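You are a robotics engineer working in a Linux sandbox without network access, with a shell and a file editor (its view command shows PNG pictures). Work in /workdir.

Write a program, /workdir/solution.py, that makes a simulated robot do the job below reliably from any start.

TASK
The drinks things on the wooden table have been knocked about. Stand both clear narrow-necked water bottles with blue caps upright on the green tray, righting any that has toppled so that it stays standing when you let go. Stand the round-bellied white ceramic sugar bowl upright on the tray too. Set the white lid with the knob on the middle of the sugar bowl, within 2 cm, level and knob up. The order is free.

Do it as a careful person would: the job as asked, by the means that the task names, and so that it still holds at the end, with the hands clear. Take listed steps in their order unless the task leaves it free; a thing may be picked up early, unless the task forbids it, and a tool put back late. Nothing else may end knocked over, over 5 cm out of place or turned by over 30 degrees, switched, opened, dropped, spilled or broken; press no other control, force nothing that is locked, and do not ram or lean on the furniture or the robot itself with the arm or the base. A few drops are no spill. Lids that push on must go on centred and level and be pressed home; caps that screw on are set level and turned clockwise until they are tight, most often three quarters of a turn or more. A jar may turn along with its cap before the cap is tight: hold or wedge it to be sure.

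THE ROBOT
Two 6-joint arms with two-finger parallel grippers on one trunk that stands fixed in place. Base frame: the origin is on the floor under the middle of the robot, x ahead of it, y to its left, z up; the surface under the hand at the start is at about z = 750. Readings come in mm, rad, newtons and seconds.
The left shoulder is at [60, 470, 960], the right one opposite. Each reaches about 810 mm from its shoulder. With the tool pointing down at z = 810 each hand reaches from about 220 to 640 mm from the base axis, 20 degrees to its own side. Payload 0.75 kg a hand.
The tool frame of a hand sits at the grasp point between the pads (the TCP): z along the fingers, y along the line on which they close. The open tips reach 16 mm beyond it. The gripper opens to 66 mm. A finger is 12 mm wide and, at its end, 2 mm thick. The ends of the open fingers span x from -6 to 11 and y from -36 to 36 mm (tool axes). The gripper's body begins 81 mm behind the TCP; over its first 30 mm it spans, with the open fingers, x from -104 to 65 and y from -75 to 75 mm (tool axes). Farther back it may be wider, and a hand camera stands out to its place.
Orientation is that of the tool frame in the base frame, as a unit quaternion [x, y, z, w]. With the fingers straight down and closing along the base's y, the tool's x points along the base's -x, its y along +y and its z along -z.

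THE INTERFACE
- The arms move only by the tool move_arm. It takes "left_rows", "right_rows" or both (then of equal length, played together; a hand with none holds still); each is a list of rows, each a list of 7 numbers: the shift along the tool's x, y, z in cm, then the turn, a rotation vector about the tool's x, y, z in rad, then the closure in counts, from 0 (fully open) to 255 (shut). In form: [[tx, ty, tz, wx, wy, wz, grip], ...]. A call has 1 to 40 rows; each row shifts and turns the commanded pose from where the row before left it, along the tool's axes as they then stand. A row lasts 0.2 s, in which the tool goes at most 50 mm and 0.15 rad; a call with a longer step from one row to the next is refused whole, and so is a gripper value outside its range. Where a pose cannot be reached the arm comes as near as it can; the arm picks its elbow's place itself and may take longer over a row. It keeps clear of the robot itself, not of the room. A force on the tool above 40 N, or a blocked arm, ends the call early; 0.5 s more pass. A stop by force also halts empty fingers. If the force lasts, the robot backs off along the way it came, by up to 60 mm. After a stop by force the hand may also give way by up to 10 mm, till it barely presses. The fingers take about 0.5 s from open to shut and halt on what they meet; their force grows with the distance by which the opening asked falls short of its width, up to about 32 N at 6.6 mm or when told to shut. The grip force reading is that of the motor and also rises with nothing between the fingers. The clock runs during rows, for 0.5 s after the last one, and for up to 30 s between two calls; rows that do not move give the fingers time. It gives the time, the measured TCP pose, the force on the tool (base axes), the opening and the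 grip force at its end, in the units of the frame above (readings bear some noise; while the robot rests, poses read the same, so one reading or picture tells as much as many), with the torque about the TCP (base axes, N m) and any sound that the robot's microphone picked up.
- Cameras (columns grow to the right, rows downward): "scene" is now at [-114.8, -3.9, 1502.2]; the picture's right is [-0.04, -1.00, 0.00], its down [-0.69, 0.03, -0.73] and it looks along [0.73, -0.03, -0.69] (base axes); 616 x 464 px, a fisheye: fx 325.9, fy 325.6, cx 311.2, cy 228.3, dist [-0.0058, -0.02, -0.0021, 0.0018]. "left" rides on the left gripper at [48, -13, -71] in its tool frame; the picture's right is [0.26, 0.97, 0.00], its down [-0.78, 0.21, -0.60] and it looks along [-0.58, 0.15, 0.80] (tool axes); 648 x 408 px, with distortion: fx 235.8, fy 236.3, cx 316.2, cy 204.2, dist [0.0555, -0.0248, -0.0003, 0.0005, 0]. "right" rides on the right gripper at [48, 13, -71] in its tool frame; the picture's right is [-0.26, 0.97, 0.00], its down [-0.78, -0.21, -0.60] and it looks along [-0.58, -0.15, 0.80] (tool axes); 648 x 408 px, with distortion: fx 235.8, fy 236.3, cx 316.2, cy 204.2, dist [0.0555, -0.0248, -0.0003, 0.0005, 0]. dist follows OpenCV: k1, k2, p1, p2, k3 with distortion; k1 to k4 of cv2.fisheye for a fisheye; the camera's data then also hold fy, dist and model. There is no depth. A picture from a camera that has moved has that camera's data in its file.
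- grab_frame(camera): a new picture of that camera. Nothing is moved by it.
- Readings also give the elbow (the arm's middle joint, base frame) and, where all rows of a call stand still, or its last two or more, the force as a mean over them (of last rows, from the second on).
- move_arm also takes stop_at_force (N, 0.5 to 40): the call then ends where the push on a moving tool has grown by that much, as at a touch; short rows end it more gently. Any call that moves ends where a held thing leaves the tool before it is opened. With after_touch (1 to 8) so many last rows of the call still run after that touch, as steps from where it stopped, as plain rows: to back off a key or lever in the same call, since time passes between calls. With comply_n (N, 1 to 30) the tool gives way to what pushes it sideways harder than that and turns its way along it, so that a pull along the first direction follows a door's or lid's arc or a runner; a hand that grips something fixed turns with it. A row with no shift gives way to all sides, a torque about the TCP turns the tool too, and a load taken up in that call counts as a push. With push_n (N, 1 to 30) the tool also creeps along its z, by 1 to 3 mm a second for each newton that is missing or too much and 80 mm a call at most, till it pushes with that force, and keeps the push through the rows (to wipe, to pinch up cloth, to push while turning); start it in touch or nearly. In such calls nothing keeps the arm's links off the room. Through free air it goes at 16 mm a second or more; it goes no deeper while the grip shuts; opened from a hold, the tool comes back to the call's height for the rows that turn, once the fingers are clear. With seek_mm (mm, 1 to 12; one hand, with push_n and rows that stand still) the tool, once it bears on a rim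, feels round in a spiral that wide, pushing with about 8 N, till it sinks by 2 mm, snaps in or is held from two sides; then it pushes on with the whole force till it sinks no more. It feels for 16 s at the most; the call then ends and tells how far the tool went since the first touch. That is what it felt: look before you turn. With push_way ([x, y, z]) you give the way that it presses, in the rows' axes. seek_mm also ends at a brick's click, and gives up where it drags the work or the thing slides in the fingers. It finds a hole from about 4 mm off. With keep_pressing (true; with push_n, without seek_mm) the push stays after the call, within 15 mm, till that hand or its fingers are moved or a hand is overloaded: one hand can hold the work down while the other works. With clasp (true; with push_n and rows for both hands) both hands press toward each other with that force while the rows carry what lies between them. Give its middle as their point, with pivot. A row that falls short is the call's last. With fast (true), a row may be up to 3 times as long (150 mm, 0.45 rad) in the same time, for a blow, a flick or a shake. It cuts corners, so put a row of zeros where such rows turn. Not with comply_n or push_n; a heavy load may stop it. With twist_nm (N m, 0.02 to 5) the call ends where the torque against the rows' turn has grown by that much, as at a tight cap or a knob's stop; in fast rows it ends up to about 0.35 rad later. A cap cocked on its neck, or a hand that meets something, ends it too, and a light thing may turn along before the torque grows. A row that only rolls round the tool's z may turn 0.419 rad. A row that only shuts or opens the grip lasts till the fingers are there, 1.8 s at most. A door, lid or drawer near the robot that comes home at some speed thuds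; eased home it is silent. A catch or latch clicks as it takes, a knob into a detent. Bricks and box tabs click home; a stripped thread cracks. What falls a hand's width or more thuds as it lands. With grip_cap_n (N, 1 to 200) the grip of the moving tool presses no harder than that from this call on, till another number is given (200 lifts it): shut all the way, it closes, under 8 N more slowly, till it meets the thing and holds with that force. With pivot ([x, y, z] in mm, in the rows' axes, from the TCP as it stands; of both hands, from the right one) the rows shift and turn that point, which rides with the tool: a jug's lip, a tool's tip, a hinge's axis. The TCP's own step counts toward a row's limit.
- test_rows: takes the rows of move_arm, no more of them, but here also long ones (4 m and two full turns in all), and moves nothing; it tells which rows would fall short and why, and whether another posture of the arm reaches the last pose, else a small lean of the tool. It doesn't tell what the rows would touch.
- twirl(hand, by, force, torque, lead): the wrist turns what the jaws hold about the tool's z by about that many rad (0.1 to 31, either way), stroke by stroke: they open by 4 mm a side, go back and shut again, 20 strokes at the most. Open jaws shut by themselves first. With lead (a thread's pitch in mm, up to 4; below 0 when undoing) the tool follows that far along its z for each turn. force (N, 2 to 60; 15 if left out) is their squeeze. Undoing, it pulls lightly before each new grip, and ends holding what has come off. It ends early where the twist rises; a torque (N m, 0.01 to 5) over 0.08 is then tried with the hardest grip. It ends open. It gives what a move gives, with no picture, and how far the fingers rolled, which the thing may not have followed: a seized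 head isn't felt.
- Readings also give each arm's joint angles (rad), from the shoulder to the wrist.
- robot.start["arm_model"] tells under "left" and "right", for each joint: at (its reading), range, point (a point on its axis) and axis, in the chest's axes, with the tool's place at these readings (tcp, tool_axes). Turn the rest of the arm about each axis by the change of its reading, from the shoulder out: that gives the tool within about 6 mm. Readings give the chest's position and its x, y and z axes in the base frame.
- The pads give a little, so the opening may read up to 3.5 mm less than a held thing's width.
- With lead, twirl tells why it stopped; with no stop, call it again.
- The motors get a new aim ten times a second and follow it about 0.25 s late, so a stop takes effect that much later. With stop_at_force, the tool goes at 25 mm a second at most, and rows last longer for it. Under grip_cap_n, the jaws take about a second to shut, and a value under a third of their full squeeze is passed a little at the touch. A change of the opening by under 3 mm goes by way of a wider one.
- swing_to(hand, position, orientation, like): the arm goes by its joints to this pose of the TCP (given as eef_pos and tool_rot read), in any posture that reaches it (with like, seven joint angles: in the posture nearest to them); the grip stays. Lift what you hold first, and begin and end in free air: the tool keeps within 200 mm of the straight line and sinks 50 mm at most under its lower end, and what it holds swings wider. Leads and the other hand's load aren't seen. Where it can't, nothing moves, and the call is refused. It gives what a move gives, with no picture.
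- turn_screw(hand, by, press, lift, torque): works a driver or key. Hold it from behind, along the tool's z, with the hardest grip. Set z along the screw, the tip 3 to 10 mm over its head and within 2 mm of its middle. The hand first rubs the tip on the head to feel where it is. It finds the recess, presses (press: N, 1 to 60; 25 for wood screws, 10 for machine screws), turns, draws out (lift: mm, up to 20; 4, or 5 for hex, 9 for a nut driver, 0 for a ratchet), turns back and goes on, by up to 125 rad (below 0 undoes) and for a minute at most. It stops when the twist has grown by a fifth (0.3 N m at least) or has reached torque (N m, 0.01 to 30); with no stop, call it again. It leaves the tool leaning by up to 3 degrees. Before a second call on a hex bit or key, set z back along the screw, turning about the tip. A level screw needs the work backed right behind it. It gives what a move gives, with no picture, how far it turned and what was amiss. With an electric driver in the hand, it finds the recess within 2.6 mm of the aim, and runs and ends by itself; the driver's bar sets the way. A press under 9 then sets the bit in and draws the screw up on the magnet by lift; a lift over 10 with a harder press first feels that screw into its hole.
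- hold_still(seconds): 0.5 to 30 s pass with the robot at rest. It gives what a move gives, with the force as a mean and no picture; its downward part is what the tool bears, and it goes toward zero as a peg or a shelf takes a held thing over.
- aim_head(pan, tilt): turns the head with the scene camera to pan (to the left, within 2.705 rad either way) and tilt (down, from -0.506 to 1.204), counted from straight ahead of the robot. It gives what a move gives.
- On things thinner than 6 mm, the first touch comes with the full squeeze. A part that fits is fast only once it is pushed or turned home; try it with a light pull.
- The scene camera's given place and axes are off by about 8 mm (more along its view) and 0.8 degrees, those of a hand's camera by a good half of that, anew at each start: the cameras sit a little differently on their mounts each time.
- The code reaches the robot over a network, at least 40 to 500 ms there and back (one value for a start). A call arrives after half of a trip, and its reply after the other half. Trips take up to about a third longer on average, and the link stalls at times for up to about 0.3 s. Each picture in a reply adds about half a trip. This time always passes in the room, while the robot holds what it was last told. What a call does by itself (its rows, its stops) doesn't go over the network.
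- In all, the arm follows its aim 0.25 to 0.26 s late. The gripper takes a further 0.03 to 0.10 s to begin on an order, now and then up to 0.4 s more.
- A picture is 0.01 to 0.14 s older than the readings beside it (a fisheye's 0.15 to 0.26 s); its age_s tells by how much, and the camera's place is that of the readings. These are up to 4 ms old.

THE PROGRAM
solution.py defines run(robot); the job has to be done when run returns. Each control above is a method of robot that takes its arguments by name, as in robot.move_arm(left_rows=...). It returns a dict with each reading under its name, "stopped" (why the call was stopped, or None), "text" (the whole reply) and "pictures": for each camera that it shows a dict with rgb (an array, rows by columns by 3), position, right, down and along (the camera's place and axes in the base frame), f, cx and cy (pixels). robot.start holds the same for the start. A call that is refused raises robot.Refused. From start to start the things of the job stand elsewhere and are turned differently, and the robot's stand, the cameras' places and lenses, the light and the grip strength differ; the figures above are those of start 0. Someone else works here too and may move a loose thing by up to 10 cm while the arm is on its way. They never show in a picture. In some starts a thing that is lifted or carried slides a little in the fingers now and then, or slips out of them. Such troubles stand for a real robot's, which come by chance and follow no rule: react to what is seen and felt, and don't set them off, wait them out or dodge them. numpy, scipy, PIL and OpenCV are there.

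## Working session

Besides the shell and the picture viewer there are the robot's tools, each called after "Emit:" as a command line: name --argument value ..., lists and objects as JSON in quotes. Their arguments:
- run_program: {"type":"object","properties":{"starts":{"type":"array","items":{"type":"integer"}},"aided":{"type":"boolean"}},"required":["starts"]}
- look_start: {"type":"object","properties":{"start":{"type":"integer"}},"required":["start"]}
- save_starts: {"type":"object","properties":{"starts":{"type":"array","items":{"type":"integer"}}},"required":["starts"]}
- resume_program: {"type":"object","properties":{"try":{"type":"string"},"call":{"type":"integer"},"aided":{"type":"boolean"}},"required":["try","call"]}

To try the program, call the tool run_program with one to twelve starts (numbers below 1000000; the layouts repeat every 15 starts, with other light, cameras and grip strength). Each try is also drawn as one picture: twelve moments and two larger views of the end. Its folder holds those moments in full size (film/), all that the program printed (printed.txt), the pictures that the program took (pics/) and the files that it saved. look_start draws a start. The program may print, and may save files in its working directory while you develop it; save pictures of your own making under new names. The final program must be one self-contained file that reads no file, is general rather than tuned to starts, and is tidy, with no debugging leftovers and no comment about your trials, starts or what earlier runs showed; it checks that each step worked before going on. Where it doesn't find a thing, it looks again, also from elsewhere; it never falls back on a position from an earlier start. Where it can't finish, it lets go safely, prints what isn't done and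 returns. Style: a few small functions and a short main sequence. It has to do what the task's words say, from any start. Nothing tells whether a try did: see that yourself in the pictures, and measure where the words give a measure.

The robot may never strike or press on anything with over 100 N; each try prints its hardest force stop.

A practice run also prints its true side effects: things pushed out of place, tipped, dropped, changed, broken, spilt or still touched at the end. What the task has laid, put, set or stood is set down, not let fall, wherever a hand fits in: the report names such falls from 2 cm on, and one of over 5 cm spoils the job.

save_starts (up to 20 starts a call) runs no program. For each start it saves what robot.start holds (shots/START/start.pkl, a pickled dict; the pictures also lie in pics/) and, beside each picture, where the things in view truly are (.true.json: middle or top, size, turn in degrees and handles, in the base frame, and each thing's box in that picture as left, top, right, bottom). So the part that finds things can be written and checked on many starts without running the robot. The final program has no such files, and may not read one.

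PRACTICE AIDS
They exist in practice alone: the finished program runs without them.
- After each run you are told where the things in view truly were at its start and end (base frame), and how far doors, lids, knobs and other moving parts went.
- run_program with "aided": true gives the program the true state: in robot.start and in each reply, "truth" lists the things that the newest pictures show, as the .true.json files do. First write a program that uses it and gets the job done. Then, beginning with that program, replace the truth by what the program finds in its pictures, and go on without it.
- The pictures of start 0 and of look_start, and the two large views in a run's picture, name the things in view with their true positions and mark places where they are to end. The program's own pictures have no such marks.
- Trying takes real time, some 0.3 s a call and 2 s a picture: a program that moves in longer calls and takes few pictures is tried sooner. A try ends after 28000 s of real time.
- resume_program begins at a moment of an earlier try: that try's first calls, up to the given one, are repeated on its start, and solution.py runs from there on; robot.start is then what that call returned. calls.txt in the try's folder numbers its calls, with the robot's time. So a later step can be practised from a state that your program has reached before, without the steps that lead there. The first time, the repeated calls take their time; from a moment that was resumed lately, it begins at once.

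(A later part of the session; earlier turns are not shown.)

```bash
cd /workdir; python3 -c "
import json,pickle
others={}
for s in range(20):
    seen=[]
    st=pickle.load(open(f'shots/{s}/start.pkl','rb'))
    print('==',s,st['left_eef_pos'],st['right_eef_pos'],st['pictures']['scene']['position'],st['head pan, tilt'])
    row=[]
    for c in ['scene','left','right']:
        for t in json.load(open(f'shots/{s}/pics/000_{c}.true.json'))['things']:
            k=(t['name'],t.get('centre',t.get('top')))
            if k in seen: continue
            seen.append(k)
            if t['name'] in ('canteen tray','water bottle','sugar bowl','sugar bowl lid'): row.append((t['name'][-6:],k[1] and [int(x) for x in k[1]],t['yaw'],t.get('tilt')))
            else: others.setdefault(t['name'],[]).append((s,k[1],t.get('size'),t.get('foot_top_z')))
    print('    ',sorted(row))
for k,v in others.items():
    if k!='lid':print(k,len(v),v[:3])
"
```

```text
== 0 [347.8, 293.6, 1063.8] [348.1, -62.8, 999.2] [-114.8   -3.9 1502.2] [-0.042, 0.756]
     [('bottle', [314, -265, 856], 145.0, 0), ('bottle', [340, -50, 782], 1.0, 90), ('n tray', [702, 209, 754], 96.0, None), ('r bowl', [409, 275, 782], -71.0, 0), ('wl lid', [351, 98, 768], -90.0, 0)]
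== 1 [372.8, 433.0, 1087.4] [288.9, 12.7, 998.0] [-142.9   -1.8 1473.7] [-0.028, 1.147]
     [('bottle', [281, -176, 856], 42.0, 0), ('bottle', [340, -50, 782], 1.0, 90), ('n tray', [582, 230, 754], 90.0, None), ('r bowl', [308, 323, 782], 153.0, 0), ('wl lid', [351, 98, 768], -90.0, 0)]
== 2 [350.7, 229.5, 1082.2] [280.3, -76.3, 1067.9] [-110.5  -15.6 1521. ] [-0.161, 0.579]
     [('bottle', [284, -326, 856], 179.0, 0), ('bottle', [340, -100, 782], 1.0, 90), ('n tray', [656, 150, 754], 97.0, None), ('r bowl', [353, 312, 782], 93.0, 0), ('wl lid', [351, 48, 768], -90.0, 0)]
== 3 [361.1, 209.8, 1026.9] [350.7, -46.2, 999.1] [-147.8   -7.5 1470.5] [-0.126, 1.201]
     [('bottle', [241, -334, 856], -161.0, 0), ('bottle', [340, -100, 782], 1.0, 90), ('n tray', [679, 165, 754], 14.0, None), ('r bowl', [280, 215, 782], 166.0, 0), ('wl lid', [351, 48, 768], -90.0, 0)]
== 4 [394.9, 424.0, 1128.8] [287.9, 30.7, 998.1] [-115.3   -4.1 1507.2] [-0.044, 0.724]
     [('bottle', [235, -287, 856], 144.0, 0), ('bottle', [340, 0, 782], 1.0, 90), ('n tray', [576, 266, 754], -88.0, None), ('r bowl', [316, 372, 782], -84.0, 0), ('wl lid', [351, 148, 768], -90.0, 0)]
== 5 [378.6, 295.2, 1029.6] [342.0, -90.7, 999.5] [-133.6   -9.2 1482.6] [-0.124, 1.018]
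     [('bottle', [331, -347, 856], -164.0, 0), ('bottle', [340, -100, 782], 1.0, 90), ('n tray', [608, 179, 754], -86.0, None), ('r bowl', [276, 264, 782], -23.0, 0), ('wl lid', [351, 48, 768], -90.0, 0)]
== 6 [344.9, 304.3, 1096.9] [353.7, -12.0, 999.1] [-113.9   11.5 1511. ] [0.122, 0.682]
     [('bottle', [230, -199, 856], 146.0, 0), ('bottle', [340, -50, 782], 1.0, 90), ('n tray', [648, 127, 754], -2.0, None), ('r bowl', [382, 380, 782], 61.0, 0), ('wl lid', [351, 98, 768], -90.0, 0)]
== 7 [364.6, 299.2, 1025.1] [353.1, -20.8, 998.7] [-135.5  -28.4 1485.7] [-0.379, 0.977]
     [('bottle', [270, -234, 856], 84.0, 0), ('bottle', [390, -50, 782], 1.0, 90), ('n tray', [674, 204, 754], 90.0, None), ('r bowl', [320, 309, 782], 112.0, 0), ('wl lid', [401, 98, 768], -90.0, 0)]
== 8 [397.3, 442.6, 1127.8] [289.6, 4.2, 999.3] [-116.4  -11.1 1506.2] [-0.122, 0.735]
     [('bottle', [264, -202, 856], -99.0, 0), ('bottle', [390, 0, 782], 1.0, 90), ('n tray', [708, 190, 754], 4.0, None), ('r bowl', [312, 398, 782], 140.0, 0), ('wl lid', [401, 148, 768], -90.0, 0)]
== 9 [325.2, 326.0, 1084.8] [289.3, 11.8, 998.4] [-124.    51.2 1520. ] [0.552, 0.588]
     [('bottle', [272, -43, 856], -72.0, 0), ('bottle', [340, 0, 782], 1.0, 90), ('n tray', [678, 219, 754], -173.0, None), ('r bowl', [274, 359, 782], -7.0, 0), ('wl lid', [351, 148, 768], -90.0, 0)]
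== 10 [442.3, 317.9, 1040.9] [289.0, -25.7, 1064.4] [-146.7  -20.7 1473.4] [-0.332, 1.152]
     [('bottle', [318, -188, 856], -96.0, 0), ('bottle', [343, -49, 782], 2.0, 90), ('n tray', [664, 148, 754], -7.0, None), ('n tray', [664, 148, 761], -7.0, 0), ('r bowl', [315, 279, 782], 28.0, 0), ('wl lid', [351, 98, 768], -90.0, 0)]
== 11 [350.1, 329.8, 1044.8] [289.3, 18.6, 997.9] [-142.9   26.1 1478. ] [0.387, 1.084]
     [('bottle', [366, -139, 856], 165.0, 0), ('bottle', [416, -50, 782], -170.0, 90), ('n tray', [714, 215, 754], -176.0, None), ('r bowl', [300, 385, 782], -44.0, 0), ('wl lid', [401, 100, 768], -91.0, 0)]
== 12 [364.8, 368.8, 1080.9] [353.7, -0.5, 998.0] [-121.5   25.6 1502.6] [0.291, 0.775]
     [('bottle', [305, -133, 856], -105.0, 0), ('bottle', [347, -49, 781], 3.0, 90), ('n tray', [660, 206, 754], -105.0, None), ('r bowl', [274, 417, 782], 68.0, 0), ('wl lid', [351, 98, 768], -90.0, 0)]
== 13 [374.7, 465.7, 1070.4] [354.1, -15.2, 997.9] [-119.2   38.9 1516.2] [0.417, 0.628]
     [('bottle', [300, -200, 856], 179.0, 0), ('bottle', [340, 0, 782], 1.0, 90), ('n tray', [591, 245, 754], -89.0, None), ('r bowl', [282, 337, 782], 120.0, 0), ('wl lid', [351, 148, 768], -90.0, 0)]
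== 14 [349.0, 280.6, 1064.9] [343.5, -85.4, 1000.0] [-115.6  -19.  1510.2] [-0.206, 0.691]
     [('bottle', [298, -360, 856], -89.0, 0), ('bottle', [340, -100, 782], 1.0, 90), ('n tray', [691, 201, 754], -1.0, None), ('r bowl', [303, 251, 782], 119.0, 0), ('wl lid', [351, 48, 768], -90.0, 0)]
== 15 [348.4, 232.4, 1090.0] [344.1, -82.1, 1028.2] [-112.8   -2.6 1512.1] [-0.028, 0.67]
     [('bottle', [314, -265, 856], 145.0, 0), ('bottle', [340, -50, 782], 1.0, 90), ('n tray', [702, 209, 754], 96.0, None), ('r bowl', [409, 275, 782], -71.0, 0), ('wl lid', [351, 98, 768], -90.0, 0)]
== 16 [423.0, 424.9, 1068.3] [351.3, -41.7, 998.6] [-144.8  -15.6 1473.8] [-0.246, 1.145]
     [('bottle', [281, -176, 856], 42.0, 0), ('bottle', [340, -50, 782], 1.0, 90), ('n tray', [582, 230, 754], 90.0, None), ('r bowl', [308, 323, 782], 153.0, 0), ('wl lid', [351, 98, 768], -90.0, 0)]
== 17 [349.6, 230.3, 1035.3] [347.6, -65.6, 1020.3] [-119.    22.4 1505.3] [0.248, 0.745]
     [('bottle', [284, -326, 856], 179.0, 0), ('bottle', [340, -100, 782], 1.0, 90), ('n tray', [656, 150, 754], 97.0, None), ('r bowl', [353, 312, 782], 93.0, 0), ('wl lid', [351, 48, 768], -90.0, 0)]
== 18 [309.0, 171.9, 1077.5] [277.5, -83.3, 1075.5] [-125.8  -17.4 1493.2] [-0.211, 0.883]
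     [('bottle', [241, -334, 856], -161.0, 0), ('bottle', [340, -100, 782], 1.0, 90), ('n tray', [679, 165, 754], 14.0, None), ('r bowl', [280, 215, 782], 166.0, 0), ('wl lid', [351, 48, 768], -90.0, 0)]
== 19 [406.8, 404.1, 1039.8] [289.2, 15.7, 998.0] [-146.8    4.3 1468.8] [0.072, 1.201]
     [('bottle', [235, -287, 856], 144.0, 0), ('bottle', [340, 0, 782], 1.0, 90), ('n tray', [576, 266, 754], -88.0, None), ('n tray', [576, 266, 761], -88.0, 0), ('r bowl', [316, 372, 782], -84.0, 0), ('wl lid', [351, 148, 768], -90.0, 0)]
cup lid 123 [(0, [478.0, -190.0, 765.0], [94.0, 93.0, 19.0], [755.0, 774.0]), (0, [478.0, -190.0, 759.0], [94.0, 93.0, 19.0], [750.0, 769.0]), (0, [481.0, -252.0, 782.0], [94.0, 93.0, 19.0], [768.0, 795.0])]
paper cup 20 [(0, [270.0, 540.0, 805.0], [83.0, 81.0, 110.0], [750.0, 860.0]), (1, [270.0, 540.0, 805.0], [83.0, 81.0, 110.0], [750.0, 860.0]), (2, [270.0, 490.0, 805.0], [83.0, 81.0, 110.0], [750.0, 860.0])]
small basket lid 6 [(1, [500.0, 746.0, 1036.0], [240.0, 170.0, 8.0], [1032.0, 1040.0]), (4, [500.0, 796.0, 1036.0], [240.0, 170.0, 8.0], [1032.0, 1040.0]), (8, [550.0, 796.0, 1036.0], [240.0, 170.0, 8.0], [1032.0, 1040.0])]
near box clip 10 [(1, [624.0, 602.0, 911.0], None, None), (4, [624.0, 652.0, 911.0], None, None), (5, [624.0, 552.0, 911.0], None, None)]
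small lidded basket 4 [(1, [500.0, 746.0, 992.0], [240.0, 170.0, 80.0], [952.0, 1032.0]), (4, [500.0, 796.0, 992.0], [240.0, 170.0, 80.0], [952.0, 1032.0]), (8, [550.0, 796.0, 992.0], [240.0, 170.0, 80.0], [952.0, 1032.0])]
medium basket lid 3 [(1, [500.0, 738.0, 948.0], [270.0, 196.0, 8.0], [943.0, 952.0]), (8, [550.0, 788.0, 948.0], [270.0, 196.0, 8.0], [943.0, 952.0]), (16, [500.0, 738.0, 948.0], [270.0, 196.0, 8.0], [943.0, 952.0])]
medium lidded basket 1 [(1, [500.0, 738.0, 898.0], [270.0, 196.0, 90.0], [853.0, 943.0])]
power bank 1 [(10, [772.0, 512.0, 930.0], [27.0, 74.0, 156.0], [917.0, 944.0])]
```

```bash
cd /workdir; python3 -c "
import cv2, numpy as np
ims=[np.hstack([cv2.imread(f'shots/{s}/pics/000_{c}.png') for c in ('left','right')]) for s in (0,1,8)]
cv2.imwrite('v/h.png',np.vstack(ims))
"
```

```text
(no output)
```

View /workdir/v/h.png

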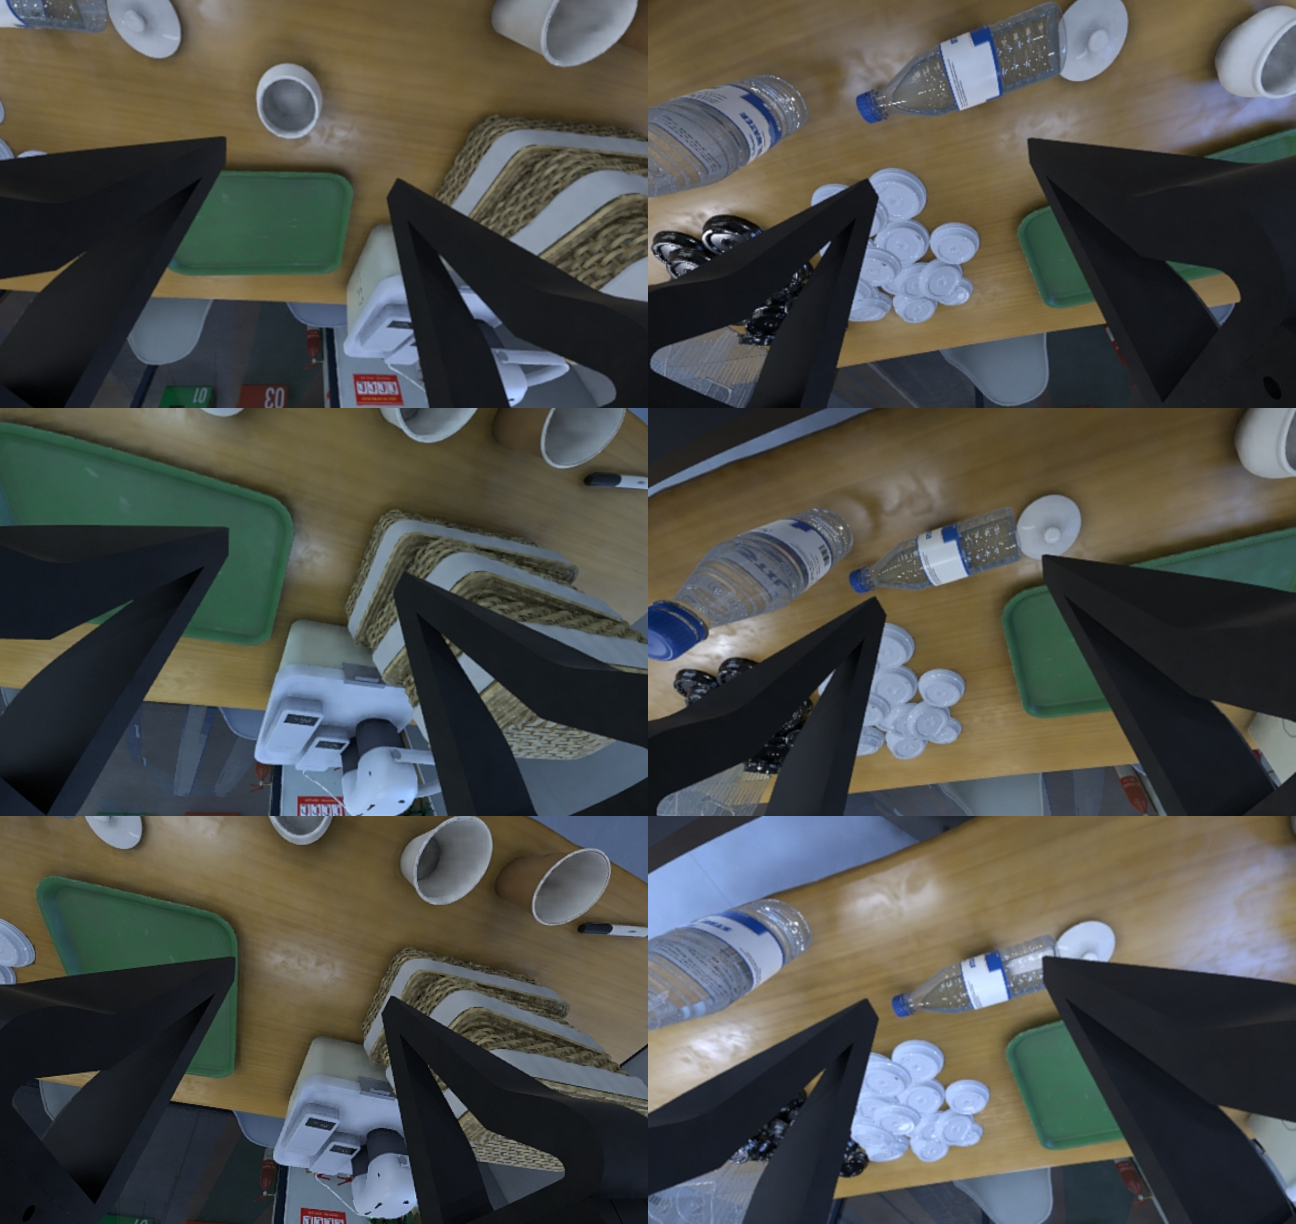

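```bash
mkdir -p /workdir/dev; cd /workdir; cat > dev/kin.py <<'EOF'
import numpy as np
from scipy.spatial.transform import Rotation as Rot
SH={'left':np.array([60.,470,960]),'right':np.array([60.,-470,960])}
def rz(a): return Rot.from_rotvec([0,0,a]).as_matrix()
def ry(a): return Rot.from_rotvec([0,a,0]).as_matrix()
def rx(a): return Rot.from_rotvec([a,0,0]).as_matrix()
def frame(hand,p,pitch,roll):
    """pitch 0 = fingers down, pi/2 = pointing away from the shoulder"""
    d=np.asarray(p)-SH[hand]
    return rz(np.arctan2(d[1],d[0]))@ry(np.pi-pitch)@rz(roll)
def unframe(hand,p,R):
    d=np.asarray(p)-SH[hand]
    M=rz(np.arctan2(d[1],d[0])).T@R
    pitch=np.arctan2(M[0,2],-M[2,2])
    M=ry(np.pi-pitch).T@M
    return pitch,np.arctan2(M[1,0],M[0,0])
def joints(hand,p,pitch):
    d=np.asarray(p)-SH[hand]
    r=np.hypot(d[0],d[1])-200*np.sin(pitch); h=d[2]+200*np.cos(pitch)
    D=np.hypot(r,h); L1,L2=305.9,300
    if D>L1+L2: return None
    a=np.arctan2(r,h)-np.arccos((L1*L1+D*D-L2*L2)/(2*L1*D))
    f=np.arctan2(r,h)+np.arccos((L2*L2+D*D-L1*L1)/(2*L2*D))
    return np.arctan2(d[1],d[0]),a-0.1974,f-a+0.1974,np.pi-pitch-f
class Arm:
    def __init__(s,robot,hand,log):
        s.robot,s.hand,s.log=robot,hand,log
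        r=robot.start
        s.p=np.array(r[hand+'_eef_pos']); s.R=Rot.from_quat(r[hand+'_tool_rot']).as_matrix()
        s.pitch,s.roll=unframe(hand,s.p,s.R); s.grip=0
    def go(s,p=None,pitch=None,roll=None,grip=None,step=30,turn=0.12,rest=1,**kw):
        p=s.p if p is None else np.array(p,float)
        pitch=s.pitch if pitch is None else pitch; roll=s.roll if roll is None else roll
        s.grip=s.grip if grip is None else grip
        az=lambda q:np.arctan2(*(q-SH[s.hand])[1::-1])
        n=int(max(1,np.ceil(np.linalg.norm(p-s.p)/step),np.ceil((abs(pitch-s.pitch)+abs(roll-s.roll)+1.3*abs(az(p)-az(s.p)))/turn)))
        rows=[];p0,a0,b0=s.p,s.pitch,s.roll
        for t in np.linspace(0,1,n+1)[1:]:
            q=p0+(p-p0)*t;R=frame(s.hand,q,a0+(pitch-a0)*t,b0+(roll-b0)*t)
            rows.append([*(s.R.T@(q-s.p)/10),*Rot.from_matrix(s.R.T@R).as_rotvec(),s.grip]);s.p,s.R=q,R
        s.pitch,s.roll=pitch,roll
        rows+=[[0]*6+[s.grip]]*rest
        for i in range(0,len(rows),40):
            r=s.robot.move_arm(**{s.hand+'_rows':[[float(x) for x in w] for w in rows[i:i+40]]},**kw)
        q=np.array(r[s.hand+'_eef_pos']);R=Rot.from_quat(r[s.hand+'_tool_rot']).as_matrix()
        print(len(s.log),s.hand,'t',r['clock'],'cmd',s.p.round(),round(pitch,2),round(roll,2),'err',(q-s.p).round(1),np.degrees(Rot.from_matrix(R@s.R.T).as_rotvec()).round(1),'F',r[s.hand+'_wrist_force'],'open',r[s.hand+'_opening'],r[s.hand+'_grasp_force'],list(r['pictures']),r['stopped'])
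        r['cmd']=(s.hand,s.p,s.R); s.log.append(r)
        return r
EOF
cat > solution.py <<'EOF'
import sys,os,pickle
sys.path.insert(0,'/workdir/dev')
from kin import *
def run(robot):
    print(os.getcwd())
    log=[robot.start]
    L,R=Arm(robot,'left',log),Arm(robot,'right',log)
    r=L.go(); print(r['text']); print(r.keys())
    L.go();L.go()
    r=robot.aim_head(pan=0,tilt=0.95); log.append(r); print(r['text'],list(r['pictures']))
    R.go([300,-120,1060])
    R.go([330,-480,1100],roll=0)
    L.go([380,280,950])
    L.go([380,280,880])
    L.go([390,290,880],pitch=0.6)
    L.go([330,150,860],pitch=0.0,roll=0)
    L.go([345,105,820],pitch=0.0,roll=0)
    L.go([320,130,830],pitch=0.7,roll=0)
    L.go([320,130,900],pitch=0.5,roll=0)
    L.go([320,130,900],pitch=0.5,roll=3.0)
    L.go([320,130,900],pitch=1.0,roll=3.0)
    L.go([550,200,960],pitch=1.57,roll=3.0)
    L.go([650,200,960],pitch=1.57,roll=3.0,grip=255,rest=4)
    r=robot.grab_frame(camera='scene'); log.append(r); print(r['text'])
    pickle.dump(log,open('log.pkl','wb'))
EOF
```

```text
(no output)
```

Emit:
run_program --starts '[0]' --aided true

```text
start 0: the program ran to its end; ended at 36 s after 18 calls; force stops 0; side effects: none; picture: runs/002_start0/film.png
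truly, at the start (base frame, mm): water bottle middle [340.0, -50.0, 782.0], turned 1.0 degrees; canteen tray top [702.0, 209.0, 754.0], turned 96.0 degrees; water bottle middle [314.0, -265.0, 856.0], turned 145.0 degrees; sugar bowl middle [409.0, 275.0, 782.0], turned -71.0 degrees; sugar bowl lid middle [351.0, 98.0, 768.0], turned -90.0 degrees; lid middle [314.0, -265.0, 960.0], turned 145.0 degrees; lid middle [343.0, -153.0, 782.0], turned 1.0 degrees; cup lid middle [478.0, -190.0, 765.0], turned -68.0 degrees; cup lid middle [478.0, -190.0, 759.0], turned 75.0 degrees; cup lid middle [481.0, -252.0, 782.0], turned -161.0 degrees; cup lid middle [567.0, -216.0, 771.0], turned -166.0 degrees; cup lid middle [478.0, -285.0, 759.0], turned 123.0 degrees; cup lid middle [609.0, -133.0, 765.0], turned -143.0 degrees; cup lid middle [609.0, -133.0, 759.0], turned 141.0 degrees; paper cup middle [270.0, 540.0, 805.0], turned -110.0 degrees; cup lid middle [582.0, -274.0, 799.0], turned -157.0 degrees
truly, at the end (base frame, mm): water bottle middle [340.0, -50.0, 782.0], turned 1.0 degrees; canteen tray top [702.0, 209.0, 754.0], turned 96.0 degrees; water bottle middle [314.0, -265.0, 856.0], turned 145.0 degrees; sugar bowl middle [409.0, 275.0, 782.0], turned -71.0 degrees; sugar bowl lid middle [351.0, 98.0, 768.0], turned -90.0 degrees; canteen tray middle [702.0, 209.0, 761.0], turned 96.0 degrees; lid middle [314.0, -265.0, 960.0], turned 145.0 degrees; cup lid middle [478.0, -485.0, 765.0], turned -110.0 degrees; power bank middle [772.0, 512.0, 930.0], turned -163.0 degrees; cup lid middle [478.0, -485.0, 759.0], turned -83.0 degrees; cup lid middle [609.0, -133.0, 765.0], turned -143.0 degrees; cup lid middle [507.0, -578.0, 782.0], turned -75.0 degrees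; cup lid middle [609.0, -133.0, 759.0], turned 141.0 degrees; cup lid middle [560.0, -510.0, 801.0], turned -154.0 degrees; cup lid middle [478.0, -601.0, 759.0], turned -41.0 degrees; cup lid middle [558.0, -456.0, 783.0], turned 76.0 degrees
truly, parts that move: near box clip turns from 0 (shut) to 100 (open) degrees: -0 at the start, -0 to -0 on the way, -0 at the end
 4.3] open 66.2 0.0 [] None
3 left t 2.9 cmd [ 348.  294. 1064.] -0.01 -0.55 err [-0.1  0.1 -0.3] [ 0.1 -0.1 -0. ] F [3.6, -2.8, 3.3] open 66.2 0.0 [] None
clock: 4.1
left_eef_pos: [347.7, 293.7, 1063.4]
left_tool_rot: [0.001, 1.0, 0.003, -0.003]
left_wrist_force: [3.6, -1.4, 4.3]
left_torque: [0.18, 0.28, -0.01]
left_opening: 66.2
left_grasp_force: 0.0
left_joint angles: [0.55, -0.068, 0.0, 1.639, 0.0, 1.58, 0.548]
left_elbow: [92.6, 450.7, 1261.3]
right_eef_pos: [348.1, -62.7, 999.3]
right_tool_rot: [-0.001, 1.0, -0.007, -0.004]
right_wrist_force: [-1.7, -2.8, -1.5]
right_torque: [0.2, -0.01, 0.1]
right_opening: 66.3
right_grasp_force: 0.1
right_joint angles: [0.956, 0.525, 0.0, 1.014, -0.002, 1.618, 0.953]
right_elbow: [177.3, -301.9, 1189.2]
chest position: [-0.0, -0.0, 959.9]
chest axes: [[1.0, 0.0, 0.0], [0.0, 1.0, 0.0], [0.0, 0.0, 1.0]]
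head pan, tilt: [0.0, 0.948] []
5 right t 5.7 cmd [ 300. -120. 1060.] -0.01 0.95 err [ 3.3  3.5 -6.5] [-0.6  0.4 -0.3] F [11.4, 16.2, 4.3] open 66.3 0.1 [] None
6 right t 10.3 cmd [ 330. -480. 1100.] -0.01 0 err [-2.2 -2.1 -4.7] [1.1 0.4 0.2] F [-3.6, 1.5, -8.4] open 66.3 0.0 [] None
7 left t 11.8 cmd [380. 280. 950.] -0.01 -0.55 err [ 1.1 -3.   6.3] [-0.4 -0.4 -0.1] F [0.2, -1.3, 6.6] open 66.2 0.1 [] None
8 left t 13.2 cmd [380. 280. 880.] -0.01 -0.55 err [ 3.1 -1.2  6. ] [-0.4 -0.4 -0.1] F [1.3, -2.0, 7.0] open 66.2 0.1 [] None
9 left t 15.4 cmd [390. 290. 880.] 0.6 -0.55 err [-0.6 -0.7 -5.4] [ 0.4  1.1 -0.1] F [11.1, -7.8, -4.4] open 66.2 0.0 [] None
10 left t 19.0 cmd [330. 150. 860.] 0.0 0 err [2.1 2.5 2.4] [-0.  -0.6  0.7] F [-9.3, 12.1, 0.0] open 66.2 0.0 [] None
11 left t 20.4 cmd [345. 105. 820.] 0.0 0 err [0.  2.4 0.5] [ 0.  -0.3  0.4] F [-7.7, 12.0, 3.1] open 66.2 0.0 [] None
12 left t 22.4 cmd [320. 130. 830.] 0.7 0 err [ 1.6  2.8 -8.9] [1.5 0.8 0.3] F [8.4, -9.2, -8.2] open 66.2 0.0 [] None
13 left t 23.7 cmd [320. 130. 900.] 0.5 0 err [ -0.4   2.4 -12.2] [1.6 0.9 0. ] F [1.7, 0.7, -10.6] open 66.2 0.0 [] None
14 left t 29.5 cmd [320. 130. 900.] 0.5 3.0 err [-0.4  0.8 -9.3] [ 1.2  0.6 -0.1] F [4.0, -7.6, -2.9] open 66.2 0.0 [] None
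15 left t 31.3 cmd [320. 130. 900.] 1.0 3.0 err [ 2.7 -1.1  4.6] [ 0.  -0.3 -0. ] F [3.8, -1.8, 6.1] open 66.2 0.1 [] None
16 left t 34.0 cmd [550. 200. 960.] 1.57 3.0 err [-0.7 -1.5  0.2] [ 0.   0.5 -0.1] F [-9.8, 4.5, 7.5] open 66.2 0.0 [] None
17 left t 36.2 cmd [650. 200. 960.] 1.57 3.0 err [ 1.3 -2.1  2.6] [-0.1 -0.1 -0.1] F [-13.6, 5.3, 4.3] open 0.0 25.2 [] None
taken
```

```bash
cd /workdir; ls -R runs | head -40; head -c 1800 runs/002_start0/printed.txt; cat runs/002_start0/calls.txt | cut -c1-150 | head -5
```

```text
runs:
002_start0

runs/002_start0:
calls.txt
film
film.png
log.pkl
pics
printed.txt
solution.py

runs/002_start0/film:
00_0s.png
01_6s.png
02_6s.png
03_12s.png
04_19s.png
05_19s.png
06_30s.png
07_30s.png
08_36s.png
09_36s.png
10_36s.png
11_36s.png

runs/002_start0/pics:
000_left.json
000_left.png
000_right.json
000_right.png
000_scene.json
000_scene.png
023_scene.json
023_scene.png
/workdir/runs/002_start0
1 left t 1.0 cmd [ 348.  294. 1064.] -0.01 -0.55 err [ 0.   0.1 -0.1] [ 0.1 -0.1 -0. ] F [5.2, -2.6, 5.2] open 66.2 0.0 [] None
clock: 1.0
left_eef_pos: [347.8, 293.7, 1063.7]
left_tool_rot: [0.001, 1.0, 0.003, -0.003]
left_wrist_force: [5.2, -2.6, 5.2]
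left_torque: [0.2, 0.39, -0.01]
left_opening: 66.2
left_grasp_force: 0.0
left_joint angles: [0.55, -0.068, 0.0, 1.637, 0.0, 1.58, 0.548]
left_elbow: [92.6, 450.7, 1261.3]
right_eef_pos: [348.3, -62.8, 999.2]
right_tool_rot: [-0.001, 1.0, -0.007, -0.004]
right_wrist_force: [-2.5, -4.3, -2.4]
right_torque: [0.23, 0.01, 0.08]
right_opening: 66.3
right_grasp_force: 0.1
right_joint angles: [0.955, 0.525, 0.0, 1.016, -0.002, 1.616, 0.953]
right_elbow: [177.3, -301.9, 1189.2]
left joints allow a turn about the tool's z of: [3.491, -2.443]
chest position: [-0.0, -0.0, 959.9]
chest axes: [[1.0, 0.0, 0.0], [0.0, 1.0, 0.0], [0.0, 0.0, 1.0]]
head pan, tilt: [-0.042, 0.756]
dict_keys(['stopped', 'text', 'clock', 'left_eef_pos', 'left_tool_rot', 'left_wrist_force', 'left_torque', 'left_opening', 'left_grasp_force', 'left_joint angles', 'left_elbow', 'right_eef_pos', 'right_tool_rot', 'right_wrist_force', 'right_torque', 'right_opening', 'right_grasp_force', 'right_joint angles', 'right_elbow', "left joints allow a turn about the tool's z of", 'chest position', 'chest axes', 'head pan, tilt', 'truth', 'pictures', 'cmd'])
2 left t 2.0 cmd [ 348.  294. 1064.] -0.01 -0.55 err [-0.1  0.1 -0.2] [ 0.1 -0.1 -0. ] F [3.1, -2.5, 4.3] open 66.2 0.0 [] None
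3 left t 2.9 cmd [ 348.  294. 1064.] -0.01 -0.55 err [-0.1  0.1 -0.3] [ 0.1 -0.1 -0. ] F [3.6, -2.8, 3.3] open 66.2 0.0 [] None
clock: 4.1
left_eef_pos: [347.7, 293.7, 1063.4]
left_tool_rot: [0.001, 1.0, 0.003, -0.003]
left_wrist_force: [3.6, -1.4, 4.3]
left_torque: [01 1.0 s move_arm
2 2.0 s move_arm
3 2.9 s move_arm
4 4.1 s aim_head
5 5.7 s move_arm
```

View /workdir/runs/002_start0/film.png

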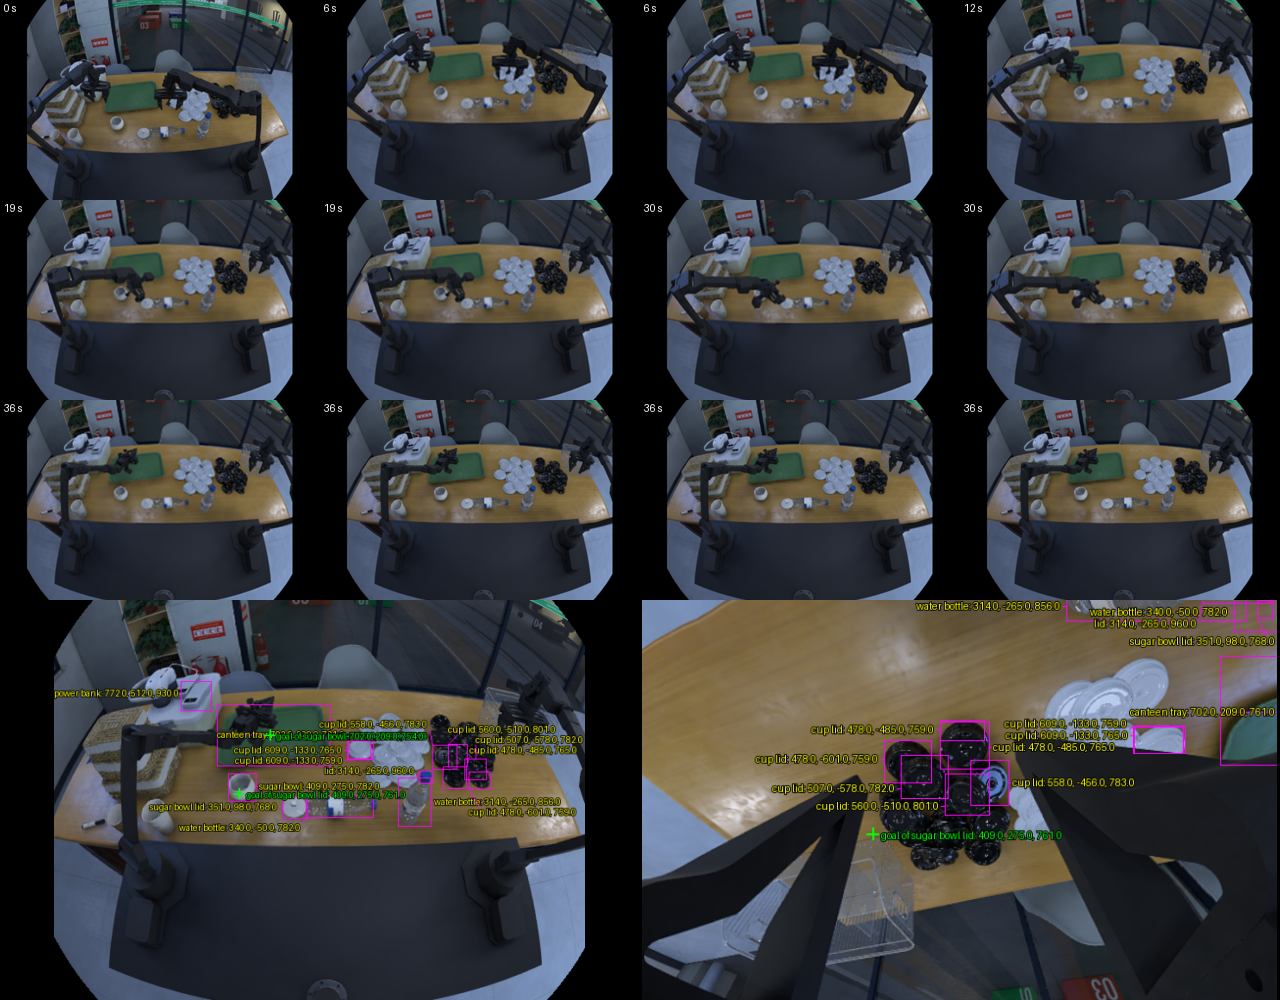

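```bash
cd /workdir; cat >> dev/kin.py <<'EOF'
    def look(s,cam=None):
        r=s.robot.grab_frame(camera=cam or s.hand); s.log.append(r); return r
EOF
cat > solution.py <<'EOF'
import sys,os,pickle
sys.path.insert(0,'/workdir/dev')
from kin import *
def run(robot):
    log=[robot.start]
    L,R=Arm(robot,'left',log),Arm(robot,'right',log)
    r=robot.aim_head(pan=0,tilt=0.95)
    R.go([300,-120,1060])
    R.go([300,-265,1060],pitch=0,roll=0);R.look()
    R.go([305,-275,1000],pitch=0.3,roll=0);R.look()
    R.go([260,-310,1000],pitch=0.9,roll=0);R.look()
    R.go([260,-310,1000],pitch=0.9,roll=3.0);R.look()
    R.go([270,-300,1000],pitch=1.2,roll=3.0);R.look();R.look('scene')
    R.go([300,-400,1100],pitch=0.5,roll=0)
    L.go([380,280,950]);L.look()
    L.go([385,290,860],pitch=0,roll=0);L.look()
    L.go([345,310,830],pitch=0.9);L.look()
    L.go([330,150,880],pitch=0.0,roll=0);L.look()
    L.go([345,105,820],pitch=0.0,roll=0);L.look()
    L.go([310,150,800],pitch=0.8,roll=0);L.look();L.look('scene')
    L.go([320,130,900],pitch=0.5,roll=0)
    L.go([330,-20,860],pitch=0.3,roll=0);L.look()
    L.go([320,130,900],pitch=0.5,roll=3.0);L.look()
    L.go([320,130,900],pitch=1.0,roll=3.0);L.look()
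    L.go([480,280,960],pitch=1.57,roll=3.0);L.look()
    L.go([600,220,960],pitch=1.2,roll=3.0,grip=255,rest=4);L.look()
    L.go([560,280,900],pitch=0.2,roll=0,grip=128,rest=4);L.look()
    L.look('scene')
    pickle.dump(log,open('log.pkl','wb'))
EOF
cat > dev/mont.py <<'EOF'
import sys,cv2,glob,numpy as np
def mont(ims,out,cols=3,scale=1,labels=None):
    h=max(i.shape[0] for i in ims);w=max(i.shape[1] for i in ims)
    rows=-(-len(ims)//cols);M=np.zeros((rows*h,cols*w,3),np.uint8)
    for k,i in enumerate(ims):
        i=i.copy()
        if labels: cv2.putText(i,str(labels[k]),(5,18),0,0.6,(0,255,255),2)
        M[k//cols*h:k//cols*h+i.shape[0],k%cols*w:k%cols*w+i.shape[1]]=i
    cv2.imwrite(out,cv2.resize(M,None,fx=scale,fy=scale,interpolation=cv2.INTER_AREA if scale<1 else cv2.INTER_CUBIC))
if __name__=='__main__':
    fs=sys.argv[4:]
    mont([cv2.imread(f) for f in fs],sys.argv[1],int(sys.argv[2]),float(sys.argv[3]),[f.split('/')[-1][:-4] for f in fs])
EOF
```

```text
(no output)
```

Emit:
run_program --starts '[0]' --aided true

```text
start 0: the program ran to its end; ended at 65 s after 41 calls; force stops 0; side effects: none; picture: runs/003_start0/film.png
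truly, at the start (base frame, mm): water bottle middle [340.0, -50.0, 782.0], turned 1.0 degrees; canteen tray top [702.0, 209.0, 754.0], turned 96.0 degrees; water bottle middle [314.0, -265.0, 856.0], turned 145.0 degrees; sugar bowl middle [409.0, 275.0, 782.0], turned -71.0 degrees; sugar bowl lid middle [351.0, 98.0, 768.0], turned -90.0 degrees; lid middle [314.0, -265.0, 960.0], turned 145.0 degrees; lid middle [343.0, -153.0, 782.0], turned 1.0 degrees; cup lid middle [478.0, -190.0, 765.0], turned -68.0 degrees; cup lid middle [478.0, -190.0, 759.0], turned 75.0 degrees; cup lid middle [481.0, -252.0, 782.0], turned -161.0 degrees; cup lid middle [567.0, -216.0, 771.0], turned -166.0 degrees; cup lid middle [478.0, -285.0, 759.0], turned 123.0 degrees; cup lid middle [609.0, -133.0, 765.0], turned -143.0 degrees; cup lid middle [609.0, -133.0, 759.0], turned 141.0 degrees; paper cup middle [270.0, 540.0, 805.0], turned -110.0 degrees; cup lid middle [582.0, -274.0, 799.0], turned -157.0 degrees
truly, at the end (base frame, mm): water bottle middle [340.0, -50.0, 782.0], turned 1.0 degrees; canteen tray top [702.0, 209.0, 754.0], turned 96.0 degrees; water bottle middle [314.0, -265.0, 856.0], turned 145.0 degrees; sugar bowl middle [409.0, 275.0, 782.0], turned -71.0 degrees; sugar bowl lid middle [351.0, 98.0, 768.0], turned -90.0 degrees; lid middle [314.0, -265.0, 960.0], turned 145.0 degrees; canteen tray middle [702.0, 209.0, 761.0], turned 96.0 degrees; power bank middle [772.0, 512.0, 930.0], turned -163.0 degrees; near box clip middle [624.0, 602.0, 911.0], turned to -0.0 degrees (shut 0.0, open 100.0); cup lid middle [478.0, -485.0, 765.0], turned -110.0 degrees; cup lid middle [478.0, -485.0, 759.0], turned -83.0 degrees; cup lid middle [481.0, -252.0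, 782.0], turned -161.0 degrees; cup lid middle [478.0, -285.0, 759.0], turned 123.0 degrees; paper cup middle [270.0, 540.0, 805.0], turned -110.0 degrees; white box lid middle [797.0, 602.0, 911.0], turned -90.0 degrees; lid middle [343.0, -153.0, 782.0], turned 1.0 degrees
truly, parts that move: near box clip turns from 0 (shut) to 100 (open) degrees: -0 at the start, -0 to -0 on the way, -0 at the end
1 right t 2.8 cmd [ 300. -120. 1060.] -0.01 0.95 err [ 0.8  3.9 -7.2] [-0.5  0.3 -0. ] F [9.6, 14.5, 2.7] open 66.3 0.0 [] None
2 right t 5.8 cmd [ 300. -265. 1060.] 0 0 err [ 1.2  0.9 -2.4] [-0.2  0.4 -0.3] F [10.8, 10.2, 5.9] open 66.3 0.1 [] None
4 right t 7.2 cmd [ 305. -275. 1000.] 0.3 0 err [-0.3  1.9 -1.9] [0.1 0.6 0.1] F [9.8, 8.2, 4.6] open 66.3 0.1 [] None
6 right t 9.3 cmd [ 260. -310. 1000.] 0.9 0 err [0.3 0.5 1.6] [ 0.4 -0.  -0.2] F [8.1, 4.2, 5.2] open 66.3 0.1 [] None
8 right t 15.2 cmd [ 260. -310. 1000.] 0.9 3.0 err [-1.  -0.4  0.5] [-0.7 -1.2  1.2] F [8.2, 0.6, 3.5] open 66.3 0.0 [] None
10 right t 16.7 cmd [ 270. -300. 1000.] 1.2 3.0 err [-0.7 -0.8  5.7] [ 1.1 -0.8 -0.2] F [-3.0, -3.5, 10.4] open 66.3 0.0 [] None
13 right t 24.9 cmd [ 300. -400. 1100.] 0.5 0 err [-3.4 -2.7 -1. ] [ 1.1 -0.3 -0.2] F [-5.5, -3.1, -9.8] open 66.3 0.0 [] None
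14 left t 26.5 cmd [380. 280. 950.] -0.01 -0.55 err [ 0.7 -3.8  6.4] [-0.4 -0.4 -0.3] F [1.2, -2.6, 5.8] open 66.2 0.0 [] None
16 left t 28.4 cmd [385. 290. 860.] 0 0 err [ 1.3 -5.2  7.7] [-0.3 -0.7  0.1] F [0.6, -0.5, 6.7] open 66.2 0.0 [] None
18 left t 30.9 cmd [345. 310. 830.] 0.9 0 err [ 2.8 -2.7  5.5] [-0.7 -0.5 -0. ] F [4.5, 0.0, 10.5] open 66.2 0.1 [] None
20 left t 34.1 cmd [330. 150. 880.] 0.0 0 err [1.6 2.8 3.2] [-0.1 -0.5  0.1] F [-9.4, 12.4, -0.7] open 66.2 0.1 [] None
22 left t 35.6 cmd [345. 105. 820.] 0.0 0 err [0.7 2.3 2.7] [ 0.1 -0.1  0.3] F [-7.5, 12.2, 3.3] open 66.2 0.0 [] None
24 left t 38.0 cmd [310. 150. 800.] 0.8 0 err [ 3.4 -1.3  2. ] [-0.  -0.1  0.1] F [5.5, -3.4, 3.4] open 66.2 0.0 [] None
27 left t 39.8 cmd [320. 130. 900.] 0.5 0 err [ -2.    3.9 -11.3] [1.3 0.9 0. ] F [1.3, 0.7, -10.7] open 66.2 0.0 [] None
28 left t 41.7 cmd [330. -20. 860.] 0.3 0 err [1.6 3.8 1.7] [ 0.2 -0.5  0.2] F [-8.4, 17.1, 0.5] open 66.2 0.0 [] None
30 left t 48.4 cmd [320. 130. 900.] 0.5 3.0 err [-0.5 -0.1 -9.6] [ 1.5  0.7 -0. ] F [8.2, -13.3, -3.7] open 66.2 0.1 [] None
32 left t 50.3 cmd [320. 130. 900.] 1.0 3.0 err [ 2.5 -1.6  5.5] [-0.4 -0.3 -0.1] F [3.4, -1.6, 6.9] open 66.2 0.0 [] None
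34 left t 53.4 cmd [480. 280. 960.] 1.57 3.0 err [-0.8 -1.9  2.5] [-0.3  0.2 -0.1] F [-8.6, 3.6, 8.4] open 66.2 0.0 [] None
36 left t 55.9 cmd [600. 220. 960.] 1.2 3.0 err [-2.3 -0.4  2.5] [-1.7  0.6  0.8] F [-12.2, 8.8, 0.9] open 0.0 24.8 [] None
38 left t 64.4 cmd [560. 280. 900.] 0.2 0 err [-1.2 -1.7  1.7] [-0.3  0.1 -0.2] F [-17.4, 5.1, -2.1] open 33.1 0.1 [] None
```

```bash
cd /workdir; ls runs/003_start0/pics/*.png | tr '\n' ' '; python3 dev/mont.py v/a.png 3 1 $(ls runs/003_start0/pics/*_{right,left}.png | grep -v 000_)
```

```text
runs/003_start0/pics/000_left.png runs/003_start0/pics/000_right.png runs/003_start0/pics/000_scene.png runs/003_start0/pics/005_right.png runs/003_start0/pics/007_right.png runs/003_start0/pics/009_right.png runs/003_start0/pics/012_right.png runs/003_start0/pics/014_right.png runs/003_start0/pics/015_scene.png runs/003_start0/pics/019_left.png runs/003_start0/pics/021_left.png runs/003_start0/pics/024_left.png runs/003_start0/pics/026_left.png runs/003_start0/pics/028_left.png runs/003_start0/pics/031_left.png runs/003_start0/pics/032_scene.png runs/003_start0/pics/035_left.png runs/003_start0/pics/038_left.png runs/003_start0/pics/040_left.png runs/003_start0/pics/042_left.png runs/003_start0/pics/045_left.png runs/003_start0/pics/048_left.png runs/003_start0/pics/049_scene.png 
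```

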